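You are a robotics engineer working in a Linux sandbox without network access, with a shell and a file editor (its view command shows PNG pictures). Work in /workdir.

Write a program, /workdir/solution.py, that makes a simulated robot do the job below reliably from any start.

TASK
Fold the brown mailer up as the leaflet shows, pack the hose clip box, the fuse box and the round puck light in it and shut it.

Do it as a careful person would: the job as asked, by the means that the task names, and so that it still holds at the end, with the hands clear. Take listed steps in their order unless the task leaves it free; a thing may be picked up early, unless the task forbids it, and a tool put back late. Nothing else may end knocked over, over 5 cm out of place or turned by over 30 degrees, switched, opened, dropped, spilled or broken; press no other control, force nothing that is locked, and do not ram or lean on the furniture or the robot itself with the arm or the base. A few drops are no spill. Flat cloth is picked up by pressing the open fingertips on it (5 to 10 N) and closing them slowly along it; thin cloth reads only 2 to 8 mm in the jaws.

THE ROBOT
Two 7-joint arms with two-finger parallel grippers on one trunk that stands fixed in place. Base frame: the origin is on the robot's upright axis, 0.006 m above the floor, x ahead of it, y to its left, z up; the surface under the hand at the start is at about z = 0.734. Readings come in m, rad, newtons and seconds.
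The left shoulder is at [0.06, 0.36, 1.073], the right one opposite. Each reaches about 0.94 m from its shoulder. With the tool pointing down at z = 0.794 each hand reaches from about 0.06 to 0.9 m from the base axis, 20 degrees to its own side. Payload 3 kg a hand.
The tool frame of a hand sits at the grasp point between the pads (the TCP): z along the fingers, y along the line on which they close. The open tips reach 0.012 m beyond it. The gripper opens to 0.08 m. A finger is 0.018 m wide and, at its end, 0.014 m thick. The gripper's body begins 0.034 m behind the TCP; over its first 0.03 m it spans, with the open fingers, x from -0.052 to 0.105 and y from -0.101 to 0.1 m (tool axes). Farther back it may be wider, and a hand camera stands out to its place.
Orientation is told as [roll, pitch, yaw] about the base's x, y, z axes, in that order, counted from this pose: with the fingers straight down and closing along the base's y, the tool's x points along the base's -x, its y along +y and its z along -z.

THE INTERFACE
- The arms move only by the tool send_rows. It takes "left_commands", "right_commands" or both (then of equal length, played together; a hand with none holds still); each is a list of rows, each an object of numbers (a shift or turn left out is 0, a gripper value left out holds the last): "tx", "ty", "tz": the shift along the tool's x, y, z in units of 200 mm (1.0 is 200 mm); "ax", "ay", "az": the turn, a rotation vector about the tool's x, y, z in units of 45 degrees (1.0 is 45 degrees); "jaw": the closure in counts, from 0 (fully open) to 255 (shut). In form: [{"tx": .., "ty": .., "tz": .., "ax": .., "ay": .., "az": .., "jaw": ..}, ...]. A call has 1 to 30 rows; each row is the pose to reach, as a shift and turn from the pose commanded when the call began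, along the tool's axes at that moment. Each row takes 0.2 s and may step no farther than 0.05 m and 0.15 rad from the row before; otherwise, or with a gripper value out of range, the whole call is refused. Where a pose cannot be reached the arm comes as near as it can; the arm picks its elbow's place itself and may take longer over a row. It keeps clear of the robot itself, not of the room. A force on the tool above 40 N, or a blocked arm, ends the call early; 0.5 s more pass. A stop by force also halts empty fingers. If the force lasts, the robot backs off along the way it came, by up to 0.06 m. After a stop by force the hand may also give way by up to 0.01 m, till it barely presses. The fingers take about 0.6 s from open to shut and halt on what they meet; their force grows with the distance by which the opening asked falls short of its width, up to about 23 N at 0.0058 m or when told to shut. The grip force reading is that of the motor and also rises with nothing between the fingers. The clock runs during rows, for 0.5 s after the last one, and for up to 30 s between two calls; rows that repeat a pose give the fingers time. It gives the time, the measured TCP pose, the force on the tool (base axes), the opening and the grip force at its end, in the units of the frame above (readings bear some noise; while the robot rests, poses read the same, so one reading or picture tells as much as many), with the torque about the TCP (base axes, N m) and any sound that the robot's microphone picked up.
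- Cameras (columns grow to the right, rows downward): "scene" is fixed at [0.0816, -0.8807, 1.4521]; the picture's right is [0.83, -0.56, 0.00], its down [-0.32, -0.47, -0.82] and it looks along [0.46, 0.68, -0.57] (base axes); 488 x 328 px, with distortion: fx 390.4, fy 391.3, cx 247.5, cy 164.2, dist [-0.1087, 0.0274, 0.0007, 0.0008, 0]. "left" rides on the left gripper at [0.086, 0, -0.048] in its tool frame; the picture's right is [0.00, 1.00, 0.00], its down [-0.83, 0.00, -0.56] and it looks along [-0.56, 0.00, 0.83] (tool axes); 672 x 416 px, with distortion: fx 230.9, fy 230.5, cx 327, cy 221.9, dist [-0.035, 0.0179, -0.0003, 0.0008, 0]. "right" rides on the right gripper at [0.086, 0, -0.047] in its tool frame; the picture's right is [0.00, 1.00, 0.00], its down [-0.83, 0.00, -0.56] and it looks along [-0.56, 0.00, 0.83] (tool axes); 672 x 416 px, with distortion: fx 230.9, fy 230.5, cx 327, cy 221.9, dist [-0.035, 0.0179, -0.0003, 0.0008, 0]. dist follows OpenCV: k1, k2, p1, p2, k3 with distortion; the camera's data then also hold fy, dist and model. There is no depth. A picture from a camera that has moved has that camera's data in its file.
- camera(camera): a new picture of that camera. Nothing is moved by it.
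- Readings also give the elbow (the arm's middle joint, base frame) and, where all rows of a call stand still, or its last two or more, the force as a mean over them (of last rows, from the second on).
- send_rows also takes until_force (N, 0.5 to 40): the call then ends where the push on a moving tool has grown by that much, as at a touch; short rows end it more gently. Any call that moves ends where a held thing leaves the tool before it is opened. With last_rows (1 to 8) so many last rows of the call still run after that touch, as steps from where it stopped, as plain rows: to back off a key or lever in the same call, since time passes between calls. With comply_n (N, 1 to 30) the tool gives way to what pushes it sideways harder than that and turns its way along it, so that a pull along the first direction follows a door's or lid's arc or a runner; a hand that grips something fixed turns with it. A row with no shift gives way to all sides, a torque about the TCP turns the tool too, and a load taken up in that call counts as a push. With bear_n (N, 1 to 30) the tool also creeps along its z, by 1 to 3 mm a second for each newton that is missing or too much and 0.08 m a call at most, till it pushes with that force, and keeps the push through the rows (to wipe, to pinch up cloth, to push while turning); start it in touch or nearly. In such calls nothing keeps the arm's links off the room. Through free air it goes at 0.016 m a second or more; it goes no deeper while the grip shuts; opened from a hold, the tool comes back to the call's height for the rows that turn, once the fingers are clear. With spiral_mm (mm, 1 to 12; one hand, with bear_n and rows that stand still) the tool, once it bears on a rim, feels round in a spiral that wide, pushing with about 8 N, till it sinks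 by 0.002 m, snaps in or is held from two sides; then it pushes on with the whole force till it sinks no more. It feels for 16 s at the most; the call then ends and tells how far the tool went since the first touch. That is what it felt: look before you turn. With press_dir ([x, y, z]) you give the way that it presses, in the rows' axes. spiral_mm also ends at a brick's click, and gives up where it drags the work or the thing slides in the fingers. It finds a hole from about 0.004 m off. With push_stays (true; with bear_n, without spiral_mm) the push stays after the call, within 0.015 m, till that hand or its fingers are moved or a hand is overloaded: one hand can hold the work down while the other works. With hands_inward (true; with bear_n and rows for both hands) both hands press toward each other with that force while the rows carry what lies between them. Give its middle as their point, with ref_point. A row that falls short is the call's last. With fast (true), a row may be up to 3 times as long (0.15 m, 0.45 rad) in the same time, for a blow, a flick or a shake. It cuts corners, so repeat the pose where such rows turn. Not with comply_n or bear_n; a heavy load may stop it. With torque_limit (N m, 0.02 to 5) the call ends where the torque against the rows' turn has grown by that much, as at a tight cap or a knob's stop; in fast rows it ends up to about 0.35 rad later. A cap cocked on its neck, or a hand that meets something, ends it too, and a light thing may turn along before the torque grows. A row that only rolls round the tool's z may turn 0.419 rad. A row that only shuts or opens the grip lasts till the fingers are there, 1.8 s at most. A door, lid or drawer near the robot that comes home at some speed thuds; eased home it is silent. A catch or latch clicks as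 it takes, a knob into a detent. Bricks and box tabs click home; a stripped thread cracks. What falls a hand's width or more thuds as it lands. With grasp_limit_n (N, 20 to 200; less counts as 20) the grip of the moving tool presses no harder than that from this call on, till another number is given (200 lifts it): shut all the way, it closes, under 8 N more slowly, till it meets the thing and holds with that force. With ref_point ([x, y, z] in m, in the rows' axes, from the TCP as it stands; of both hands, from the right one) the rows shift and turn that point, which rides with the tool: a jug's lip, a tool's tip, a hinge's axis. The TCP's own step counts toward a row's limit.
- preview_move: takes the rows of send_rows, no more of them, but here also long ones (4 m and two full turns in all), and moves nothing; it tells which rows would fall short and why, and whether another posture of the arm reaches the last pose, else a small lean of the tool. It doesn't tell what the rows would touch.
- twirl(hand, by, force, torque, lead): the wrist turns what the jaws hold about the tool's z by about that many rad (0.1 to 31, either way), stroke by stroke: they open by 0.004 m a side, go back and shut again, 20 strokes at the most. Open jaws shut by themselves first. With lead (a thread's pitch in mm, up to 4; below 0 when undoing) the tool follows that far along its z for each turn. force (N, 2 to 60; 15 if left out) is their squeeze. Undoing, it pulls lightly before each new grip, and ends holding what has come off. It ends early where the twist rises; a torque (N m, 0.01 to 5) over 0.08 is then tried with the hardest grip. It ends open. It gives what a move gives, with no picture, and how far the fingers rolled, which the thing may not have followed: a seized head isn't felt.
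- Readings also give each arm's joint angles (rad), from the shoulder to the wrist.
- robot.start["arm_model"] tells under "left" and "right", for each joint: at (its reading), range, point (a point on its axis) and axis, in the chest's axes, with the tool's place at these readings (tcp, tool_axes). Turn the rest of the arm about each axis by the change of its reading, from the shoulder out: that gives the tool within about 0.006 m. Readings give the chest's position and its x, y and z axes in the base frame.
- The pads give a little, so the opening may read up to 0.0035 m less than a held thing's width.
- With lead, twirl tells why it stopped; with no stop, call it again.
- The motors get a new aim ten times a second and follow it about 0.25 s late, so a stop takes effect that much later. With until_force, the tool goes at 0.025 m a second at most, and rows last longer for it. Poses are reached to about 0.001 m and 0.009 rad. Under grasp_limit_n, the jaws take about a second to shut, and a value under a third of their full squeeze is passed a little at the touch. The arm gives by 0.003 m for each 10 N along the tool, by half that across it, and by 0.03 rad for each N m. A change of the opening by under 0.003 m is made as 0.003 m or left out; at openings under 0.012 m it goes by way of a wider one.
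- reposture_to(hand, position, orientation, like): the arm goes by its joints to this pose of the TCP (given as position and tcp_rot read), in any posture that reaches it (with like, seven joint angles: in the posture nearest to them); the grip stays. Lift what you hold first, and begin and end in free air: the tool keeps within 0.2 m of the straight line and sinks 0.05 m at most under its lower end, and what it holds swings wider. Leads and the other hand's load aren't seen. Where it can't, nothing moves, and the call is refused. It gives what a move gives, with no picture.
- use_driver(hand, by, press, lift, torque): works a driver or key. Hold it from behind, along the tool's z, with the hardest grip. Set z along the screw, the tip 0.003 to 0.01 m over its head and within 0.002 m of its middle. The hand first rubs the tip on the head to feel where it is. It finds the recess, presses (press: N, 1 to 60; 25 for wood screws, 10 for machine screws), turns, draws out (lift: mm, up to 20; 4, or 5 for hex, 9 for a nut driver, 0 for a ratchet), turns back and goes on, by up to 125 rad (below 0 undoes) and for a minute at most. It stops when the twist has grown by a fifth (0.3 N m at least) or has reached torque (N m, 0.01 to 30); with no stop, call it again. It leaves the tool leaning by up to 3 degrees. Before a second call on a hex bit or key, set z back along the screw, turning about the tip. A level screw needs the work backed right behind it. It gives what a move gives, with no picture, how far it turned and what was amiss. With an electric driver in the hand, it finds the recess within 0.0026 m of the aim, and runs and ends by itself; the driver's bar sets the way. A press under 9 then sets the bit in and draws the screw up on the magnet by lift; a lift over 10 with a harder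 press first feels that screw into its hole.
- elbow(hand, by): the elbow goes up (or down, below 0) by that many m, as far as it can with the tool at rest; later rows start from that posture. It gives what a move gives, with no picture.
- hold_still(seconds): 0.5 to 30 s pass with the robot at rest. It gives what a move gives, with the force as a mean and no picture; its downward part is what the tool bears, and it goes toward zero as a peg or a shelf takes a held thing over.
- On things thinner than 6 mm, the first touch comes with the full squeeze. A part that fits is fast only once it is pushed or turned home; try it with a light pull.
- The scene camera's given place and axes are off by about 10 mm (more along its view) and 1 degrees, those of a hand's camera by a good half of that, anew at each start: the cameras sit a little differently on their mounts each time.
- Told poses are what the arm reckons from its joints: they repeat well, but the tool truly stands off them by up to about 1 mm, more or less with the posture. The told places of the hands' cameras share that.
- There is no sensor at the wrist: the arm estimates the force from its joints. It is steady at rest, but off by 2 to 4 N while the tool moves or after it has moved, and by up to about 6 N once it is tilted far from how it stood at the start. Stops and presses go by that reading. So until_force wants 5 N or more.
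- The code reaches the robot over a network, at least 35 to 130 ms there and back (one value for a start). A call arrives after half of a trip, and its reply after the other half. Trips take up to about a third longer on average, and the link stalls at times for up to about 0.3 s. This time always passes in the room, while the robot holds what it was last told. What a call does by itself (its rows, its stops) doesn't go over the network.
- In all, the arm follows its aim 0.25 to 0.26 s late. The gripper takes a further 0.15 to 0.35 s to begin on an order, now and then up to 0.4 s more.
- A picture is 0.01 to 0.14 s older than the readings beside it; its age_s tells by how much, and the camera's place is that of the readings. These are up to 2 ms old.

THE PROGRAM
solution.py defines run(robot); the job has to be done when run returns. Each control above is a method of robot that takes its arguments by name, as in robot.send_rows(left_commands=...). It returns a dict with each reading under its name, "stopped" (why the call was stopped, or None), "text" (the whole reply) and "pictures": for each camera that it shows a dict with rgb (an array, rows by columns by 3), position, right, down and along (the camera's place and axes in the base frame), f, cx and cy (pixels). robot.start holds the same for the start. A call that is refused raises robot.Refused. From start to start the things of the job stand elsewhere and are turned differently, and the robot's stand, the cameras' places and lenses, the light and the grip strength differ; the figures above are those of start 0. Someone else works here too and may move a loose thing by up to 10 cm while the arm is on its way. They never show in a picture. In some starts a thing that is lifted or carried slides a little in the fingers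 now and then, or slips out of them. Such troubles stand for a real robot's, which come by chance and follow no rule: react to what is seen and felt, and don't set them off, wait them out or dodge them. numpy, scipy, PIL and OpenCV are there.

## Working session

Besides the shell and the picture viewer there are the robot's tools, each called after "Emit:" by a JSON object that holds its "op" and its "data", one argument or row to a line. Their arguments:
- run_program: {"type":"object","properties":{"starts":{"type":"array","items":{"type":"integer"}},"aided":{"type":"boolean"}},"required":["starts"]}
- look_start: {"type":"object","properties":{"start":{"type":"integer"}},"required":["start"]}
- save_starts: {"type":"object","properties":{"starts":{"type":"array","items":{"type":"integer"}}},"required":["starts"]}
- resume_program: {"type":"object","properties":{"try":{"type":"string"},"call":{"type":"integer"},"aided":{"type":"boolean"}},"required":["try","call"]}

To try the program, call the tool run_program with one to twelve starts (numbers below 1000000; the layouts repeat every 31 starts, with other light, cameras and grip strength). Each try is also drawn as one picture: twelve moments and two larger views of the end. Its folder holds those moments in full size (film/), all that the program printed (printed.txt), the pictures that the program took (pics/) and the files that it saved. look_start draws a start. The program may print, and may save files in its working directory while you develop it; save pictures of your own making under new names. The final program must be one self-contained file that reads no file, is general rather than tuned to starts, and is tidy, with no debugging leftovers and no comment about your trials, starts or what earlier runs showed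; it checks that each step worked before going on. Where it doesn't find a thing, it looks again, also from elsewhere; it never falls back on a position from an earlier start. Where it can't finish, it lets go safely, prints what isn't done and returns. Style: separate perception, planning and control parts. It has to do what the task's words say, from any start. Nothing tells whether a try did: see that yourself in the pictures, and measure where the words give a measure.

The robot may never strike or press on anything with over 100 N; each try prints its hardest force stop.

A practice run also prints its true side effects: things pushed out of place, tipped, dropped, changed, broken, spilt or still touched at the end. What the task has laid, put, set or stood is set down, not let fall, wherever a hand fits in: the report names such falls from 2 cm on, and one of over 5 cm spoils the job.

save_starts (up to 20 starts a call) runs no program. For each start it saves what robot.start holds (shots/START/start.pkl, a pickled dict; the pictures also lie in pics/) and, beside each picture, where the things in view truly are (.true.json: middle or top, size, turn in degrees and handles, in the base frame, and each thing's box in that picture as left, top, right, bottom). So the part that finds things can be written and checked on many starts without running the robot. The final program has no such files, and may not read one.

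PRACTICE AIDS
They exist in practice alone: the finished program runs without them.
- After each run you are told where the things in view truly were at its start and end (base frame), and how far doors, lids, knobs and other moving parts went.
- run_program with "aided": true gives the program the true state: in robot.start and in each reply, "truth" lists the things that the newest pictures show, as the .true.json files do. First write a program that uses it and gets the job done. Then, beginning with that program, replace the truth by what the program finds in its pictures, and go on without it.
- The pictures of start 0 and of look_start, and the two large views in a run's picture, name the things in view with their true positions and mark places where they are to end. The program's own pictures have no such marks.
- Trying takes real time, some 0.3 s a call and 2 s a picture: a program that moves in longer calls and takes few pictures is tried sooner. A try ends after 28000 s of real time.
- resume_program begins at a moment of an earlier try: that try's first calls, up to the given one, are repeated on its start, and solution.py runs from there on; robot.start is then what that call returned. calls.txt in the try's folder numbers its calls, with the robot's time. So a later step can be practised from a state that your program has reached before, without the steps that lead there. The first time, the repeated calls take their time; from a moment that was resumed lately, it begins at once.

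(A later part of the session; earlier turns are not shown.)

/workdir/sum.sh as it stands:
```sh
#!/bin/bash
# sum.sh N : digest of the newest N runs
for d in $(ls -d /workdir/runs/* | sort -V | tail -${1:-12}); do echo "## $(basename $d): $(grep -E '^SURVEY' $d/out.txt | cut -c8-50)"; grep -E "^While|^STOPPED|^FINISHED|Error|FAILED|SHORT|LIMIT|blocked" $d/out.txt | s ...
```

Emit:
{"op": "run_program", "data": {
  "starts": [104,6,10,1,14,20,26,29],
  "aided": true
}}

```text
start 104: the program ran to its end; ended at 621 s after 311 calls; force stops 0; side effects: none; picture: runs/065_start104/film.png
truly, at the start (base frame, m): brown mailer middle [0.629, 0.1, 0.746], turned 170.0 degrees; hose clip box middle [0.576, -0.287, 0.754], turned -76.0 degrees; brown mailer inside top [0.628, 0.096, 0.747], turned 170.0 degrees; fuse box middle [0.718, 0.347, 0.753], turned 13.0 degrees; round puck light middle [0.472, 0.363, 0.753], turned 117.0 degrees; brown mailer tuck flap middle [0.581, -0.183, 0.746], turned to -0.0 degrees (shut 90.0, open 0.0); brown mailer left lid wing middle [0.712, -0.112, 0.746], turned to 0.0 degrees (shut 90.0, open 0.0); brown mailer lid middle [0.596, -0.092, 0.746], turned to -0.0 degrees (shut 90.0, open 0.0); brown mailer back wall middle [0.612, 0.003, 0.746], turned to -0.0 degrees (shut 90.0, open 0.0); brown mailer left back ear middle [0.739, -0.017, 0.746], turned to 0.0 degrees (shut 90.0, open 0.0); brown mailer right front ear middle [0.518, 0.217, 0.746], turned to -0.0 degrees (shut 90.0, open 0.0); brown mailer right lid wing middle [0.48, -0.073, 0.746], turned to 0.0 degrees (shut 90.0, open 0.0); brown mailer right inner wall middle [0.42, 0.135, 0.746], turned to 0.0 degrees (shut 90.0, open 0.0);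 brown mailer right wall top middle [0.456, 0.129, 0.746], turned to 0.0 degrees (shut 90.0, open 0.0); brown mailer right outer wall middle [0.493, 0.123, 0.746], turned to 0.0 degrees (shut 90.0, open 0.0); brown mailer right back ear middle [0.486, 0.026, 0.746], turned to 0.0 degrees (shut 90.0, open 0.0)
truly, at the end (base frame, m): brown mailer middle [0.497, 0.001, 0.746], turned -92.0 degrees; hose clip box middle [0.581, -0.43, 0.754], turned -76.0 degrees; brown mailer inside top [0.501, 0.001, 0.747], turned -92.0 degrees; fuse box middle [0.718, 0.347, 0.753], turned 13.0 degrees; round puck light middle [0.472, 0.363, 0.753], turned 117.0 degrees; brown mailer right back ear middle [0.589, -0.131, 0.746], turned to -0.0 degrees (shut 90.0, open 0.0); brown mailer left outer wall middle [0.502, 0.138, 0.746], turned to 0.0 degrees (shut 90.0, open 0.0); brown mailer left wall top middle [0.503, 0.176, 0.746], turned to 0.0 degrees (shut 90.0, open 0.0); brown mailer right outer wall middle [0.492, -0.137, 0.746], turned to 0.0 degrees (shut 90.0, open 0.0); brown mailer right wall top middle [0.491, -0.174, 0.746], turned to 0.0 degrees (shut 90.0, open 0.0); brown mailer left back ear middle [0.598, 0.126, 0.746], turned to 0.0 degrees (shut 90.0, open 0.0); brown mailer left inner wall middle [0.505, 0.212, 0.746], turned to 0.0 degrees (shut 90.0, open 0.0); brown mailer right inner wall middle [0.49, -0.211, 0.746], turned to -0.0 degrees (shut 90.0, open 0.0); brown mailer left front ear middle [0.405, 0.133, 0.746], turned to 0.7 degrees (shut 90.0, open 0.0); brown mailer right lid wing middle [0.688, -0.124, 0.746], turned to 0.0 degrees (shut 90.0, open 0.0); brown mailer right front ear middle [0.396, -0.124, 0.746], turned to 0.0 degrees (shut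 90.0, open 0.0)
truly, parts that move: brown mailer tuck flap turns from 90 (shut) to 0 (open) degrees: -0 at the start, -0 to -0 on the way, 0 at the end; brown mailer left lid wing turns from 90 (shut) to 0 (open) degrees: 0 at the start, 0 to 0 on the way, 0 at the end; brown mailer lid turns from 90 (shut) to 0 (open) degrees: -0 at the start, -0 to -0 on the way, 0 at the end; brown mailer back wall turns from 90 (shut) to 0 (open) degrees: -0 at the start, -0 to -0 on the way, -0 at the end; brown mailer left back ear turns from 90 (shut) to 0 (open) degrees: 0 at the start, 0 to 0 on the way, 0 at the end; brown mailer right front ear turns from 90 (shut) to 0 (open) degrees: -0 at the start, -0 to -0 on the way, 0 at the end; brown mailer right lid wing turns from 90 (shut) to 0 (open) degrees: 0 at the start, 0 to 0 on the way, 0 at the end; brown mailer right inner wall turns from 90 (shut) to 0 (open) degrees: 0 at the start, 0 to 0 on the way, -0 at the end

start 6: the program ran to its end; ended at 1349 s after 590 calls; force stops 0; side effects: none; picture: runs/065_start6/film.png
truly, at the start (base frame, m): brown mailer middle [0.423, 0.0, 0.745], turned -62.0 degrees; hose clip box middle [0.567, -0.311, 0.753], turned -10.0 degrees; brown mailer inside top [0.426, 0.002, 0.747], turned -62.0 degrees; fuse box middle [0.58, 0.318, 0.753], turned -108.0 degrees; round puck light middle [0.424, 0.33, 0.753], turned -140.0 degrees; brown mailer right back ear middle [0.568, -0.069, 0.745], turned to 0.0 degrees (shut 90.0, open 0.0); brown mailer right inner wall middle [0.522, -0.187, 0.745], turned to 0.0 degrees (shut 90.0, open 0.0); brown mailer right wall top middle [0.505, -0.155, 0.745], turned to 0.0 degrees (shut 90.0, open 0.0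); brown mailer right outer wall middle [0.487, -0.122, 0.745], turned to 0.0 degrees (shut 90.0, open 0.0); brown mailer right lid wing middle [0.65, -0.013, 0.745], turned to 0.0 degrees (shut 90.0, open 0.0); brown mailer left lid wing middle [0.54, 0.195, 0.745], turned to 0.0 degrees (shut 90.0, open 0.0); brown mailer back wall middle [0.51, 0.046, 0.745], turned to -0.0 degrees (shut 90.0, open 0.0); brown mailer right front ear middle [0.398, -0.159, 0.745], turned to -0.0 degrees (shut 90.0, open 0.0); mailer leaflet middle [0.813, -0.319, 0.877], turned -106.0 degrees; brown mailer tuck flap middle [0.677, 0.134, 0.745], turned to -0.0 degrees (shut 90.0, open 0.0); brown mailer lid middle [0.595, 0.091, 0.745], turned to -0.0 degrees (shut 90.0, open 0.0)
truly, at the end (base frame, m): brown mailer middle [0.489, 0.029, 0.745], turned -89.0 degrees; hose clip box middle [0.56, -0.41, 0.753], turned -10.0 degrees; brown mailer inside top [0.493, 0.029, 0.747], turned -89.0 degrees; fuse box middle [0.71, 0.32, 0.753], turned -108.0 degrees; round puck light middle [0.412, 0.38, 0.753], turned -140.0 degrees; brown mailer tuck flap middle [0.54, 0.03, 0.967], turned to 15.4 degrees (shut 90.0, open 0.0); brown mailer left lid wing middle [0.55, 0.148, 0.877], turned to -0.0 degrees (shut 90.0, open 0.0); brown mailer right lid wing middle [0.555, -0.087, 0.877], turned to -0.2 degrees (shut 90.0, open 0.0); brown mailer lid middle [0.552, 0.03, 0.876], turned to 4.2 degrees (shut 90.0, open 0.0); brown mailer left wall top middle [0.487, 0.129, 0.814], turned to 87.8 degrees (shut 90.0, open 0.0); brown mailer right front ear middle [0.457, -0.073, 0.778], turned to 88.0 degrees (shut 90.0, open 0.0); brown mailer left outer wall middle [0.487, 0.132, 0.78],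 turned to 89.6 degrees (shut 90.0, open 0.0); brown mailer left inner wall middle [0.487, 0.125, 0.78], turned to 91.6 degrees (shut 90.0, open 0.0); brown mailer right inner wall middle [0.493, -0.17, 0.772], turned to 51.5 degrees (shut 90.0, open 0.0); brown mailer right back ear middle [0.53, -0.081, 0.779], turned to 68.8 degrees (shut 90.0, open 0.0); brown mailer front wall middle [0.426, 0.028, 0.779], turned to 90.7 degrees (shut 90.0, open 0.0)
truly, parts that move: brown mailer right back ear turns from 90 (shut) to 0 (open) degrees: 0 at the start, -20.5 to 128.3 on the way, 68.8 at the end; brown mailer right inner wall turns from 90 (shut) to 0 (open) degrees: 0 at the start, 0 to 96.2 on the way, 51.5 at the end; brown mailer right wall top turns from 90 (shut) to 0 (open) degrees: 0 at the start, -1 to 14.3 on the way, -0.4 at the end; brown mailer right outer wall turns from 90 (shut) to 0 (open) degrees: 0 at the start, -0.6 to 2.8 on the way, 0.2 at the end; brown mailer right lid wing turns from 90 (shut) to 0 (open) degrees: 0 at the start, -0.3 to 0.3 on the way, -0.2 at the end; brown mailer left lid wing turns from 90 (shut) to 0 (open) degrees: 0 at the start, 0 to 0.1 on the way, -0 at the end; brown mailer back wall turns from 90 (shut) to 0 (open) degrees: -0 at the start, -0 to 145.1 on the way, 88.4 at the end; brown mailer right front ear turns from 90 (shut) to 0 (open) degrees: -0 at the start, -23.9 to 152.5 on the way, 88 at the end

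start 10: the program ran to its end; ended at 743 s after 335 calls; force stops 1, the hardest at 40 N; side effects: none; picture: runs/065_start10/film.png
truly, at the start (base frame, m): brown mailer middle [0.6, 0.112, 0.747], turned -154.0 degrees; hose clip box middle [0.598, -0.431, 0.755], turned -38.0 degrees; brown mailer inside top [0.602, 0.108, 0.748], turned -154.0 degrees; fuse box middle [0.557, 0.319, 0.754], turned 41.0 degrees; round puck light middle [0.396, 0.326, 0.754], turned -155.0 degrees; brown mailer front wall middle [0.557, 0.199, 0.747], turned to 0.0 degrees (shut 90.0, open 0.0); brown mailer right front ear middle [0.442, 0.141, 0.747], turned to 0.0 degrees (shut 90.0, open 0.0); brown mailer right lid wing middle [0.582, -0.115, 0.747], turned to 0.0 degrees (shut 90.0, open 0.0); brown mailer left front ear middle [0.673, 0.256, 0.747], turned to -0.0 degrees (shut 90.0, open 0.0); brown mailer tuck flap middle [0.728, -0.145, 0.747], turned to 0.0 degrees (shut 90.0, open 0.0); brown mailer lid middle [0.687, -0.062, 0.747], turned to -0.0 degrees (shut 90.0, open 0.0); brown mailer right back ear middle [0.528, -0.032, 0.747], turned to 0.0 degrees (shut 90.0, open 0.0); brown mailer right outer wall middle [0.477, 0.051, 0.747], turned to 0.0 degrees (shut 90.0, open 0.0); brown mailer back wall middle [0.644, 0.024, 0.747], turned to 0.0 degrees (shut 90.0, open 0.0); brown mailer left outer wall middle [0.724, 0.173, 0.747], turned to -0.0 degrees (shut 90.0, open 0.0); mailer leaflet middle [0.869, -0.346, 0.878], turned -62.0 degrees
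truly, at the end (base frame, m): brown mailer middle [0.538, 0.0, 0.747], turned -89.0 degrees; hose clip box middle [0.598, -0.431, 0.755], turned -38.0 degrees; brown mailer inside top [0.542, 0.0, 0.748], turned -89.0 degrees; fuse box middle [0.559, 0.43, 0.754], turned 41.0 degrees; round puck light middle [0.414, 0.399, 0.754], turned -155.0 degrees; brown mailer tuck flap middle [0.597, 0.001, 0.967], turned to 20.0 degrees (shut 90.0, open 0.0); brown mailer left lid wing middle [0.607, 0.119, 0.877], turned to -0.3 degrees (shut 90.0, open 0.0); brown mailer right lid wing middle [0.611, -0.116, 0.878], turned to 0.1 degrees (shut 90.0, open 0.0); brown mailer left inner wall middle [0.536, 0.112, 0.816], turned to 58.8 degrees (shut 90.0, open 0.0); brown mailer lid middle [0.609, 0.001, 0.877], turned to 7.6 degrees (shut 90.0, open 0.0); brown mailer left wall top middle [0.536, 0.145, 0.803], turned to 53.6 degrees (shut 90.0, open 0.0); brown mailer left front ear middle [0.497, 0.1, 0.783], turned to 87.3 degrees (shut 90.0, open 0.0); brown mailer right front ear middle [0.472, -0.13, 0.779], turned to -0.9 degrees (shut 90.0, open 0.0); brown mailer left outer wall middle [0.536, 0.125, 0.773], turned to 51.1 degrees (shut 90.0, open 0.0); brown mailer left back ear middle [0.576, 0.102, 0.783], turned to 85.9 degrees (shut 90.0, open 0.0); brown mailer right back ear middle [0.611, -0.128, 0.779], turned to -5.6 degrees (shut 90.0, open 0.0)
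truly, parts that move: brown mailer front wall turns from 90 (shut) to 0 (open) degrees: 0 at the start, 0 to 142.1 on the way, 83.3 at the end; brown mailer right front ear turns from 90 (shut) to 0 (open) degrees: 0 at the start, -14.8 to 0 on the way, -0.9 at the end; brown mailer right lid wing turns from 90 (shut) to 0 (open) degrees: 0 at the start, 0 to 0.1 on the way, 0.1 at the end; brown mailer left front ear turns from 90 (shut) to 0 (open) degrees: -0 at the start, -14.8 to 150 on the way, 87.3 at the end; brown mailer tuck flap turns from 90 (shut) to 0 (open) degrees: 0 at the start, 0 to 32.4 on the way, 20 at the end; brown mailer lid turns from 90 (shut) to 0 (open) degrees: -0 at the start, -0 to 17.8 on the way, 7.6 at the end; brown mailer right back ear turns from 90 (shut) to 0 (open) degrees: 0 at the start, -18.9 to 0.5 on the way, -5.6 at the end; brown mailer right outer wall turns from 90 (shut) to 0 (open) degrees: 0 at the start, 0 to 0.6 on the way, 0.2 at the end

start 1: the program ran to its end; ended at 1156 s after 538 calls; force stops 0; side effects: none; picture: runs/065_start1/film.png
truly, at the start (base frame, m): brown mailer middle [0.536, 0.004, 0.749], turned -104.0 degrees; hose clip box middle [0.611, -0.31, 0.757], turned -92.0 degrees; brown mailer inside top [0.54, 0.003, 0.751], turned -104.0 degrees; fuse box middle [0.677, 0.407, 0.757], turned -2.0 degrees; round puck light middle [0.707, 0.194, 0.757], turned 58.0 degrees; brown mailer left front ear middle [0.473, 0.153, 0.749], turned to -0.0 degrees (shut 90.0, open 0.0); brown mailer left inner wall middle [0.587, 0.21, 0.749], turned to 0.0 degrees (shut 90.0, open 0.0); brown mailer left wall top middle [0.578, 0.174, 0.749], turned to 0.0 degrees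 (shut 90.0, open 0.0); brown mailer left outer wall middle [0.569, 0.138, 0.749], turned to 0.0 degrees (shut 90.0, open 0.0); brown mailer left back ear middle [0.661, 0.106, 0.749], turned to 0.0 degrees (shut 90.0, open 0.0); brown mailer front wall middle [0.441, 0.028, 0.749], turned to 0.0 degrees (shut 90.0, open 0.0); brown mailer right lid wing middle [0.697, -0.157, 0.749], turned to 0.0 degrees (shut 90.0, open 0.0); brown mailer right back ear middle [0.598, -0.144, 0.749], turned to 0.0 degrees (shut 90.0, open 0.0); mailer leaflet middle [0.779, -0.426, 0.881], turned -115.0 degrees; brown mailer right wall top middle [0.493, -0.165, 0.749], turned to 0.0 degrees (shut 90.0, open 0.0); brown mailer right inner wall middle [0.484, -0.201, 0.749], turned to 0.0 degrees (shut 90.0, open 0.0)
truly, at the end (base frame, m): brown mailer middle [0.513, -0.001, 0.749], turned 1.0 degrees; brown mailer left wall top middle [0.412, -0.003, 0.818], turned to 87.7 degrees (shut 90.0, open 0.0); brown mailer lid middle [0.513, -0.001, 0.815], turned to 91.0 degrees (shut 90.0, open 0.0); brown mailer front wall middle [0.514, -0.065, 0.783], turned to 89.3 degrees (shut 90.0, open 0.0); brown mailer back wall middle [0.512, 0.063, 0.784], turned to 91.1 degrees (shut 90.0, open 0.0); brown mailer tuck flap middle [0.514, -0.062, 0.782], turned to 88.6 degrees (shut 90.0, open 0.0); brown mailer left lid wing middle [0.422, -0.002, 0.79], turned to 93.9 degrees (shut 90.0, open 0.0); brown mailer left inner wall middle [0.416, -0.002, 0.784], turned to 91.7 degrees (shut 90.0, open 0.0); brown mailer left outer wall middle [0.409, -0.003, 0.784], turned to 89.6 degrees (shut 90.0, open 0.0); brown mailer right wall top middle [0.613, 0.001, 0.818], turned to 88.1 degrees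 (shut 90.0, open 0.0); brown mailer right inner wall middle [0.609, 0.001, 0.784], turned to 91.3 degrees (shut 90.0, open 0.0); brown mailer right outer wall middle [0.616, 0.001, 0.784], turned to 89.6 degrees (shut 90.0, open 0.0)
truly, parts that move: brown mailer left front ear turns from 90 (shut) to 0 (open) degrees: -0 at the start, -18.6 to 151.7 on the way, 89.6 at the end; brown mailer left inner wall turns from 90 (shut) to 0 (open) degrees: 0 at the start, 0 to 131 on the way, 91.7 at the end; brown mailer left wall top turns from 90 (shut) to 0 (open) degrees: 0 at the start, 0 to 89.3 on the way, 87.7 at the end; brown mailer left outer wall turns from 90 (shut) to 0 (open) degrees: 0 at the start, 0 to 90.4 on the way, 89.6 at the end; brown mailer left back ear turns from 90 (shut) to 0 (open) degrees: 0 at the start, -16.8 to 149.4 on the way, 89.6 at the end; brown mailer front wall turns from 90 (shut) to 0 (open) degrees: 0 at the start, 0 to 143.2 on the way, 89.3 at the end; brown mailer right lid wing turns from 90 (shut) to 0 (open) degrees: 0 at the start, 0 to 161.7 on the way, 94.3 at the end; brown mailer right back ear turns from 90 (shut) to 0 (open) degrees: 0 at the start, -16.8 to 149.8 on the way, 89.6 at the end

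start 14: the program ran to its end; ended at 1195 s after 544 calls; force stops 0; side effects: none; picture: runs/065_start14/film.png
truly, at the start (base frame, m): brown mailer middle [0.604, -0.193, 0.743], turned -104.0 degrees; hose clip box middle [0.359, -0.307, 0.751], turned 4.0 degrees; brown mailer inside top [0.608, -0.194, 0.744], turned -104.0 degrees; fuse box middle [0.643, 0.134, 0.75], turned 41.0 degrees; round puck light middle [0.508, 0.146, 0.75], turned -90.0 degrees; brown mailer right front ear middle [0.478, -0.294, 0.743], turned to -0.0 degrees (shut 90.0, open 0.0); brown mailer right wall top middle [0.561, -0.362, 0.743], turned to 0.0 degrees (shut 90.0, open 0.0); brown mailer right outer wall middle [0.57, -0.326, 0.743], turned to 0.0 degrees (shut 90.0, open 0.0); brown mailer right inner wall middle [0.551, -0.398, 0.743], turned to 0.0 degrees (shut 90.0, open 0.0); brown mailer front wall middle [0.51, -0.169, 0.743], turned to 0.0 degrees (shut 90.0, open 0.0); brown mailer left inner wall middle [0.657, 0.012, 0.743], turned to 0.0 degrees (shut 90.0, open 0.0); brown mailer left wall top middle [0.648, -0.024, 0.743], turned to 0.0 degrees (shut 90.0, open 0.0); brown mailer left outer wall middle [0.639, -0.06, 0.743], turned to 0.0 degrees (shut 90.0, open 0.0); brown mailer left front ear middle [0.543, -0.044, 0.743], turned to -0.0 degrees (shut 90.0, open 0.0); brown mailer right back ear middle [0.666, -0.342, 0.743], turned to 0.0 degrees (shut 90.0, open 0.0); brown mailer left back ear middle [0.73, -0.093, 0.743], turned to 0.0 degrees (shut 90.0, open 0.0)
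truly, at the end (base frame, m): brown mailer middle [0.511, 0.011, 0.743], turned 1.0 degrees; brown mailer left wall top middle [0.411, 0.01, 0.811], turned to 87.7 degrees (shut 90.0, open 0.0); brown mailer lid middle [0.511, 0.012, 0.809], turned to 91.4 degrees (shut 90.0, open 0.0); brown mailer back wall middle [0.511, 0.074, 0.777], turned to 90.7 degrees (shut 90.0, open 0.0); brown mailer front wall middle [0.512, -0.054, 0.777], turned to 89.3 degrees (shut 90.0, open 0.0); brown mailer tuck flap middle [0.512, -0.05, 0.776], turned to 88.1 degrees (shut 90.0, open 0.0); brown mailer left lid wing middle [0.421, 0.011, 0.783], turned to 93.3 degrees (shut 90.0, open 0.0); brown mailer right wall top middle [0.612, 0.012, 0.811], turned to 87.7 degrees (shut 90.0, open 0.0); brown mailer left outer wall middle [0.408, 0.01, 0.777], turned to 89.6 degrees (shut 90.0, open 0.0); brown mailer right lid wing middle [0.603, 0.013, 0.783], turned to 92.2 degrees (shut 90.0, open 0.0); brown mailer right inner wall middle [0.608, 0.012, 0.778], turned to 91.7 degrees (shut 90.0, open 0.0); brown mailer right outer wall middle [0.615, 0.012, 0.777], turned to 89.6 degrees (shut 90.0, open 0.0)
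truly, parts that move: brown mailer right front ear turns from 90 (shut) to 0 (open) degrees: -0 at the start, -22.9 to 152.9 on the way, 89.6 at the end; brown mailer right wall top turns from 90 (shut) to 0 (open) degrees: 0 at the start, -0.1 to 91.6 on the way, 87.7 at the end; brown mailer right outer wall turns from 90 (shut) to 0 (open) degrees: 0 at the start, 0 to 90.5 on the way, 89.6 at the end; brown mailer right inner wall turns from 90 (shut) to 0 (open) degrees: 0 at the start, 0 to 139 on the way, 91.7 at the end; brown mailer front wall turns from 90 (shut) to 0 (open) degrees: 0 at the start, 0 to 144.8 on the way, 89.3 at the end; brown mailer left inner wall turns from 90 (shut) to 0 (open) degrees: 0 at the start, 0 to 133.9 on the way, 91.7 at the end; brown mailer left wall top turns from 90 (shut) to 0 (open) degrees: 0 at the start, 0 to 91.2 on the way, 87.7 at the end; brown mailer left outer wall turns from 90 (shut) to 0 (open) degrees: 0 at the start, 0 to 90.4 on the way, 89.6 at the end

start 20: the program ran to its end; ended at 1349 s after 624 calls; force stops 3, the hardest at 44 N; side effects: none; picture: runs/065_start20/film.png
truly, at the start (base frame, m): brown mailer middle [0.458, -0.099, 0.751], turned -89.0 degrees; hose clip box middle [0.473, -0.416, 0.759], turned 23.0 degrees; brown mailer inside top [0.462, -0.099, 0.753], turned -89.0 degrees; fuse box middle [0.613, 0.375, 0.759], turned -124.0 degrees; round puck light middle [0.581, 0.165, 0.759], turned 99.0 degrees; mailer leaflet middle [0.67, -0.502, 0.882], turned -91.0 degrees; brown mailer right lid wing middle [0.655, -0.213, 0.751], turned to 0.0 degrees (shut 90.0, open 0.0); brown mailer left inner wall middle [0.454, 0.113, 0.751], turned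 to 0.0 degrees (shut 90.0, open 0.0); brown mailer right back ear middle [0.556, -0.226, 0.751], turned to 0.0 degrees (shut 90.0, open 0.0); brown mailer left wall top middle [0.455, 0.076, 0.751], turned to 0.0 degrees (shut 90.0, open 0.0); brown mailer left back ear middle [0.552, 0.032, 0.751], turned to 0.0 degrees (shut 90.0, open 0.0); brown mailer left outer wall middle [0.455, 0.039, 0.751], turned to 0.0 degrees (shut 90.0, open 0.0); brown mailer right wall top middle [0.46, -0.273, 0.751], turned to 0.0 degrees (shut 90.0, open 0.0); brown mailer right inner wall middle [0.461, -0.31, 0.751], turned to 0.0 degrees (shut 90.0, open 0.0); brown mailer right outer wall middle [0.46, -0.236, 0.751], turned to 0.0 degrees (shut 90.0, open 0.0); brown mailer left lid wing middle [0.651, 0.022, 0.751], turned to 0.0 degrees (shut 90.0, open 0.0)
truly, at the end (base frame, m): brown mailer middle [0.527, -0.125, 0.751], turned 13.0 degrees; hose clip box middle [0.582, -0.125, 0.762], turned 100.0 degrees; brown mailer inside top [0.526, -0.121, 0.753], turned 13.0 degrees; fuse box middle [0.531, -0.133, 0.762], turned -76.0 degrees; round puck light middle [0.48, -0.162, 0.762], turned -143.0 degrees; brown mailer tuck flap middle [0.518, -0.083, 0.965], turned to 46.6 degrees (shut 90.0, open 0.0); brown mailer left lid wing middle [0.43, -0.107, 0.883], turned to 91.5 degrees (shut 90.0, open 0.0); brown mailer lid middle [0.513, -0.062, 0.882], turned to 0.7 degrees (shut 90.0, open 0.0); brown mailer right lid wing middle [0.608, -0.066, 0.883], turned to 91.0 degrees (shut 90.0, open 0.0); brown mailer left wall top middle [0.43, -0.147, 0.82], turned to 87.1 degrees (shut 90.0, open 0.0); brown mailer left outer wall middle [0.426, -0.148, 0.785], turned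 to 89.6 degrees (shut 90.0, open 0.0); brown mailer front wall middle [0.542, -0.187, 0.785], turned to 90.1 degrees (shut 90.0, open 0.0); brown mailer right wall top middle [0.625, -0.102, 0.82], turned to 86.8 degrees (shut 90.0, open 0.0); brown mailer back wall middle [0.513, -0.062, 0.785], turned to 89.4 degrees (shut 90.0, open 0.0); brown mailer right inner wall middle [0.621, -0.103, 0.786], turned to 92.5 degrees (shut 90.0, open 0.0); brown mailer right outer wall middle [0.628, -0.102, 0.785], turned to 89.6 degrees (shut 90.0, open 0.0)
truly, parts that move: brown mailer right lid wing turns from 90 (shut) to 0 (open) degrees: 0 at the start, 0 to 158.7 on the way, 91 at the end; brown mailer left inner wall turns from 90 (shut) to 0 (open) degrees: 0 at the start, 0 to 135.4 on the way, 92.3 at the end; brown mailer right back ear turns from 90 (shut) to 0 (open) degrees: 0 at the start, -21.1 to 145.9 on the way, 89.6 at the end; brown mailer left wall top turns from 90 (shut) to 0 (open) degrees: 0 at the start, 0 to 91 on the way, 87.1 at the end; brown mailer left back ear turns from 90 (shut) to 0 (open) degrees: 0 at the start, -21.1 to 149 on the way, 89.6 at the end; brown mailer left outer wall turns from 90 (shut) to 0 (open) degrees: 0 at the start, 0 to 90.4 on the way, 89.6 at the end; brown mailer right wall top turns from 90 (shut) to 0 (open) degrees: 0 at the start, -0.1 to 91.5 on the way, 86.8 at the end; brown mailer right inner wall turns from 90 (shut) to 0 (open) degrees: 0 at the start, 0 to 139.5 on the way, 92.5 at the end

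start 26: the program ran to its end; ended at 1525 s after 708 calls; force stops 3, the hardest at 44 N; side effects: none; picture: runs/065_start26/film.png
truly, at the start (base frame, m): brown mailer middle [0.629, 0.04, 0.741], turned 70.0 degrees; hose clip box middle [0.435, -0.203, 0.749], turned -61.0 degrees; brown mailer inside top [0.625, 0.042, 0.743], turned 70.0 degrees; fuse box middle [0.589, 0.349, 0.749], turned 115.0 degrees; round puck light middle [0.404, 0.342, 0.749], turned -137.0 degrees; brown mailer left outer wall middle [0.582, -0.089, 0.741], turned to 0.0 degrees (shut 90.0, open 0.0); brown mailer left wall top middle [0.569, -0.124, 0.741], turned to 0.0 degrees (shut 90.0, open 0.0); brown mailer left back ear middle [0.494, -0.048, 0.741], turned to 0.0 degrees (shut 90.0, open 0.0); brown mailer left inner wall middle [0.557, -0.159, 0.741], turned to 0.0 degrees (shut 90.0, open 0.0); brown mailer left front ear middle [0.676, -0.114, 0.741], turned to -0.0 degrees (shut 90.0, open 0.0); brown mailer left lid wing middle [0.405, -0.003, 0.741], turned to 0.0 degrees (shut 90.0, open 0.0); brown mailer back wall middle [0.537, 0.074, 0.741], turned to -0.0 degrees (shut 90.0, open 0.0); brown mailer right lid wing middle [0.486, 0.217, 0.741], turned to 0.0 degrees (shut 90.0, open 0.0); brown mailer right back ear middle [0.582, 0.194, 0.741], turned to 0.0 degrees (shut 90.0, open 0.0); brown mailer front wall middle [0.721, 0.007, 0.741], turned to 0.0 degrees (shut 90.0, open 0.0); brown mailer lid middle [0.446, 0.107, 0.741], turned to -0.0 degrees (shut 90.0, open 0.0)
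truly, at the end (base frame, m): brown mailer middle [0.517, -0.089, 0.741], turned 6.0 degrees; hose clip box middle [0.57, -0.074, 0.752], turned 93.0 degrees; brown mailer inside top [0.516, -0.085, 0.743], turned 6.0 degrees; fuse box middle [0.52, -0.103, 0.752], turned -85.0 degrees; round puck light middle [0.46, -0.062, 0.752], turned -30.0 degrees; brown mailer tuck flap middle [0.512, -0.048, 0.953], turned to 51.3 degrees (shut 90.0, open 0.0); brown mailer left lid wing middle [0.422, -0.06, 0.873], turned to 91.8 degrees (shut 90.0, open 0.0); brown mailer lid middle [0.51, -0.024, 0.872], turned to 0.3 degrees (shut 90.0, open 0.0); brown mailer right lid wing middle [0.603, -0.039, 0.873], turned to 91.2 degrees (shut 90.0, open 0.0); brown mailer left wall top middle [0.417, -0.1, 0.81], turned to 86.8 degrees (shut 90.0, open 0.0); brown mailer front wall middle [0.524, -0.152, 0.775], turned to 90.4 degrees (shut 90.0, open 0.0); brown mailer left inner wall middle [0.421, -0.1, 0.776], turned to 92.6 degrees (shut 90.0, open 0.0); brown mailer left outer wall middle [0.414, -0.1, 0.775], turned to 89.6 degrees (shut 90.0, open 0.0); brown mailer right wall top middle [0.616, -0.077, 0.81], turned to 87.1 degrees (shut 90.0, open 0.0); brown mailer back wall middle [0.51, -0.025, 0.775], turned to 89.6 degrees (shut 90.0, open 0.0); brown mailer right inner wall middle [0.613, -0.078, 0.776], turned to 92.2 degrees (shut 90.0, open 0.0)
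truly, parts that move: brown mailer left outer wall turns from 90 (shut) to 0 (open) degrees: 0 at the start, 0 to 90.5 on the way, 89.6 at the end; brown mailer left wall top turns from 90 (shut) to 0 (open) degrees: 0 at the start, 0 to 91.2 on the way, 86.8 at the end; brown mailer left back ear turns from 90 (shut) to 0 (open) degrees: 0 at the start, -23 to 146.5 on the way, 89.6 at the end; brown mailer left inner wall turns from 90 (shut) to 0 (open) degrees: 0 at the start, 0 to 134.7 on the way, 92.6 at the end; brown mailer left front ear turns from 90 (shut) to 0 (open) degrees: -0 at the start, -20.2 to 151.9 on the way, 89.6 at the end; brown mailer left lid wing turns from 90 (shut) to 0 (open) degrees: 0 at the start, 0 to 158.7 on the way, 91.8 at the end; brown mailer back wall turns from 90 (shut) to 0 (open) degrees: -0 at the start, -0 to 146 on the way, 89.6 at the end; brown mailer right lid wing turns from 90 (shut) to 0 (open) degrees: 0 at the start, -0.1 to 158.3 on the way, 91.2 at the end

start 29: the program ran to its end; ended at 1330 s after 608 calls; force stops 1, the hardest at 42 N; side effects: none; picture: runs/065_start29/film.png
truly, at the start (base frame, m): brown mailer middle [0.389, 0.01, 0.748], turned -76.0 degrees; hose clip box middle [0.372, -0.443, 0.756], turned 96.0 degrees; brown mailer inside top [0.393, 0.011, 0.75], turned -76.0 degrees; fuse box middle [0.654, 0.252, 0.756], turned -152.0 degrees; round puck light middle [0.382, 0.369, 0.756], turned -11.0 degrees; brown mailer left lid wing middle [0.552, 0.17, 0.748], turned to 0.0 degrees (shut 90.0, open 0.0); mailer leaflet middle [0.693, -0.355, 0.879], turned -75.0 degrees; brown mailer left back ear middle [0.453, 0.158, 0.748], turned to 0.0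 degrees (shut 90.0, open 0.0); brown mailer right lid wing middle [0.607, -0.058, 0.748], turned to 0.0 degrees (shut 90.0, open 0.0); brown mailer tuck flap middle [0.669, 0.078, 0.748], turned to -0.0 degrees (shut 90.0, open 0.0); brown mailer right back ear middle [0.514, -0.092, 0.748], turned to 0.0 degrees (shut 90.0, open 0.0); brown mailer lid middle [0.578, 0.056, 0.748], turned to -0.0 degrees (shut 90.0, open 0.0); brown mailer left inner wall middle [0.34, 0.216, 0.748], turned to 0.0 degrees (shut 90.0, open 0.0); brown mailer left wall top middle [0.348, 0.18, 0.748], turned to 0.0 degrees (shut 90.0, open 0.0); brown mailer right inner wall middle [0.439, -0.195, 0.748], turned to 0.0 degrees (shut 90.0, open 0.0); brown mailer left outer wall middle [0.357, 0.144, 0.748], turned to 0.0 degrees (shut 90.0, open 0.0)
truly, at the end (base frame, m): brown mailer middle [0.508, 0.077, 0.748], turned 0.0 degrees; brown mailer left wall top middle [0.408, 0.076, 0.816], turned to 87.8 degrees (shut 90.0, open 0.0); brown mailer lid middle [0.508, 0.077, 0.814], turned to 91.3 degrees (shut 90.0, open 0.0); brown mailer front wall middle [0.509, 0.012, 0.782], turned to 89.4 degrees (shut 90.0, open 0.0); brown mailer back wall middle [0.507, 0.14, 0.782], turned to 90.9 degrees (shut 90.0, open 0.0); brown mailer tuck flap middle [0.508, 0.015, 0.781], turned to 88.4 degrees (shut 90.0, open 0.0); brown mailer left lid wing middle [0.418, 0.076, 0.788], turned to 93.5 degrees (shut 90.0, open 0.0); brown mailer left inner wall middle [0.412, 0.076, 0.783], turned to 91.6 degrees (shut 90.0, open 0.0); brown mailer left outer wall middle [0.404, 0.076, 0.782], turned to 89.6 degrees (shut 90.0, open 0.0); brown mailer right wall top middle [0.608, 0.077, 0.816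], turned to 87.3 degrees (shut 90.0, open 0.0); brown mailer right inner wall middle [0.604, 0.077, 0.783], turned to 92.0 degrees (shut 90.0, open 0.0); brown mailer right outer wall middle [0.611, 0.077, 0.782], turned to 89.6 degrees (shut 90.0, open 0.0); mailer leaflet middle [0.693, -0.355, 0.879], turned -75.0 degrees
truly, parts that move: brown mailer left lid wing turns from 90 (shut) to 0 (open) degrees: 0 at the start, 0 to 160.7 on the way, 93.5 at the end; brown mailer left back ear turns from 90 (shut) to 0 (open) degrees: 0 at the start, -24.4 to 144.1 on the way, 89.6 at the end; brown mailer right lid wing turns from 90 (shut) to 0 (open) degrees: 0 at the start, 0 to 160.2 on the way, 93 at the end; brown mailer tuck flap turns from 90 (shut) to 0 (open) degrees: -0 at the start, -0 to 110.8 on the way, 88.4 at the end; brown mailer right back ear turns from 90 (shut) to 0 (open) degrees: 0 at the start, -24.4 to 147 on the way, 89.6 at the end; brown mailer lid turns from 90 (shut) to 0 (open) degrees: -0 at the start, -1.5 to 91.3 on the way, 91.3 at the end; brown mailer left inner wall turns from 90 (shut) to 0 (open) degrees: 0 at the start, 0 to 136.7 on the way, 91.6 at the end; brown mailer left wall top turns from 90 (shut) to 0 (open) degrees: 0 at the start, 0 to 91.5 on the way, 87.8 at the end
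```

```bash
cd /workdir; ./sum.sh 8
```

```text
## 065_start1: [535.5   4.8 -14.2] 747.8 |M 1 -1 -0 y0| [-
FINISHED
## 065_start6: [422.7   0.4  27.9] 744.1 |M 0 -0 -1 y0| [-
[323] fold_ears+11.follow R(20 -63 60.5) F(-3 1 -3) g26.4 |M -0 -0 -1 y-0| Rbe=128 stopped in row 22 (left hand): the arm was blocked (arm near the other arm)
While trying to fold in the right ears: stopped in row 22 (left hand): the arm was blocked (arm near the other arm); the commanded pose is now the measured one
STOPPED could not roll in the right wall
## 065_start10: [600.1 112.3 -63.5] 745.2 |M 0 -0 0 y-0| [ 
While trying to roll in the left wall: the left hand met something
[298] latch+11.bear L(-12 100 38.8) F(-1 -2 4) g10.4 |M -0 0 0 y0| stopped in row 3 (left hand): LIMIT 40 N
While trying to roll in the left wall: the left hand met something
STOPPED could not roll in the left wall
## 065_start14: [ 605.1 -193.1  -14.5] 742.0 |M -1 -0 -1 y1
FINISHED
## 065_start20: [457.5 -98.4   1. ] 750.5 |M 1 -1 -1 y0| [ 
[541] shut_lid+10.follow R(-25 -3 153.2) F(3 3 10) g45.1 |M -62 -3 -1 y0| lid=5 tuck=104 stopped in row 3 (right hand): LIMIT 42 N
[576] shut_lid+10.follow R(-24 -3 153.7) F(3 0 10) g44.4 |M -65 -5 -1 y1| lid=2 tuck=106 stopped in row 2 (right hand): LIMIT 42 N
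[578] withdraw+9.travel R(-24 -2 196.4) F(1 -1 -4) g44.4 |M -58 -4 34 y1 t7| lid=-4 right hand SHORT: row 3 (row 3: the arm would meet the other arm; short by 0.025 m and
While withdrawing: a hand fell short of its aim
[613] shut_lid+9.follow R(-22 -1 154.0) F(4 -1 7) g43.0 |M -71 -2 -1 y-0| lid=-2 tuck=108 stopped in row 8 (right hand): LIMIT 44 N
[615] withdraw+9.travel R(-23 -1 172.0) F(3 1 -2) g43.5 |M -64 -3 10 y-0 t6| B=89 lid=-6 right hand SHORT: row 2 (row 2: the arm would meet the other arm; short by 0.023 
While withdrawing: a hand fell short of its aim
STOPPED could not shut the lid
## 065_start26: [629.4  40.4 160.1] 740.1 |M 0 0 -1 y-0| [-
While trying to roll in the right wall: the right hand met something
[624] shut_lid+9.follow R(-21 -2 153.7) F(5 0 2) g43.5 |M -65 -3 -1 y0| lid=-1 tuck=107 stopped in row 8 (right hand): LIMIT 41 N
[626] withdraw+9.travel R(-21 -1 179.5) F(0 -0 -2) g45.1 |M -71 -2 9 y0 t4| B=89 lid=-7 tuck=100 right hand SHORT: row 2 (row 2: the arm would meet the other arm; short b
While withdrawing: a hand fell short of its aim
[660] shut_lid+9.follow R(-22 -1 153.5) F(3 -0 6) g43.0 |M -68 -1 -1 y-0| lid=-1 tuck=108 stopped in row 8 (right hand): LIMIT 43 N
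[662] withdraw+9.travel R(-22 -1 182.1) F(1 -1 -2) g42.6 |M -67 -1 22 y-0 t5| B=89 lid=-6 right hand SHORT: row 2 (row 2: the arm would meet the other arm; short by 0.012
While withdrawing: a hand fell short of its aim
[697] shut_lid+9.follow R(-22 -1 153.1) F(-1 0 8) g41.4 |M -78 -2 0 y-0| B=89 lid=-3 tuck=111 stopped in row 8 (right hand): LIMIT 44 N
## 065_start29: [389.3   9.9  13.6] 746.9 |M -0 0 -0 y0| [-
While trying to raise the front wall: the right hand felt no table
  [355] SEE1 FAILED [509.8 242.4  -5.1] |M -1 0 -0 y0| 28/1.00
  [396] SEE1 FAILED [510.4 243.1  -5.4] |M -0 1 -0 y0| 22/1.00
[564] shut_lid+10.follow R(-40 -1 121.8) F(1 2 17) g54.6 |M -45 -1 19 y0 t17| B=88 F=91 lid=58 tuck=86 stopped in row 10 (right hand): LIMIT 42 N
While making room: the grip missed the card
FINISHED
## 065_start104: [628.5 100.4 -99.6] 744.6 |M 0 1 -0 y-0| [ 
STOPPED the mailer did not get to its place
```

```bash
cd /workdir && wc -l src/*.py && ls runs | tail -20
```

```text
  164 src/a_geometry.py
  338 src/b_perception.py
  386 src/c_planning.py
  184 src/d_control.py
  501 src/e_job.py
 1573 total
058_start4
058_start6
059_start4
060_start4
061_start4
062_start4
063_start0
063_start10
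063_start11
063_start3
063_start4
063_start6
065_start1
065_start10
065_start104
065_start14
065_start20
065_start26
065_start29
065_start6
```

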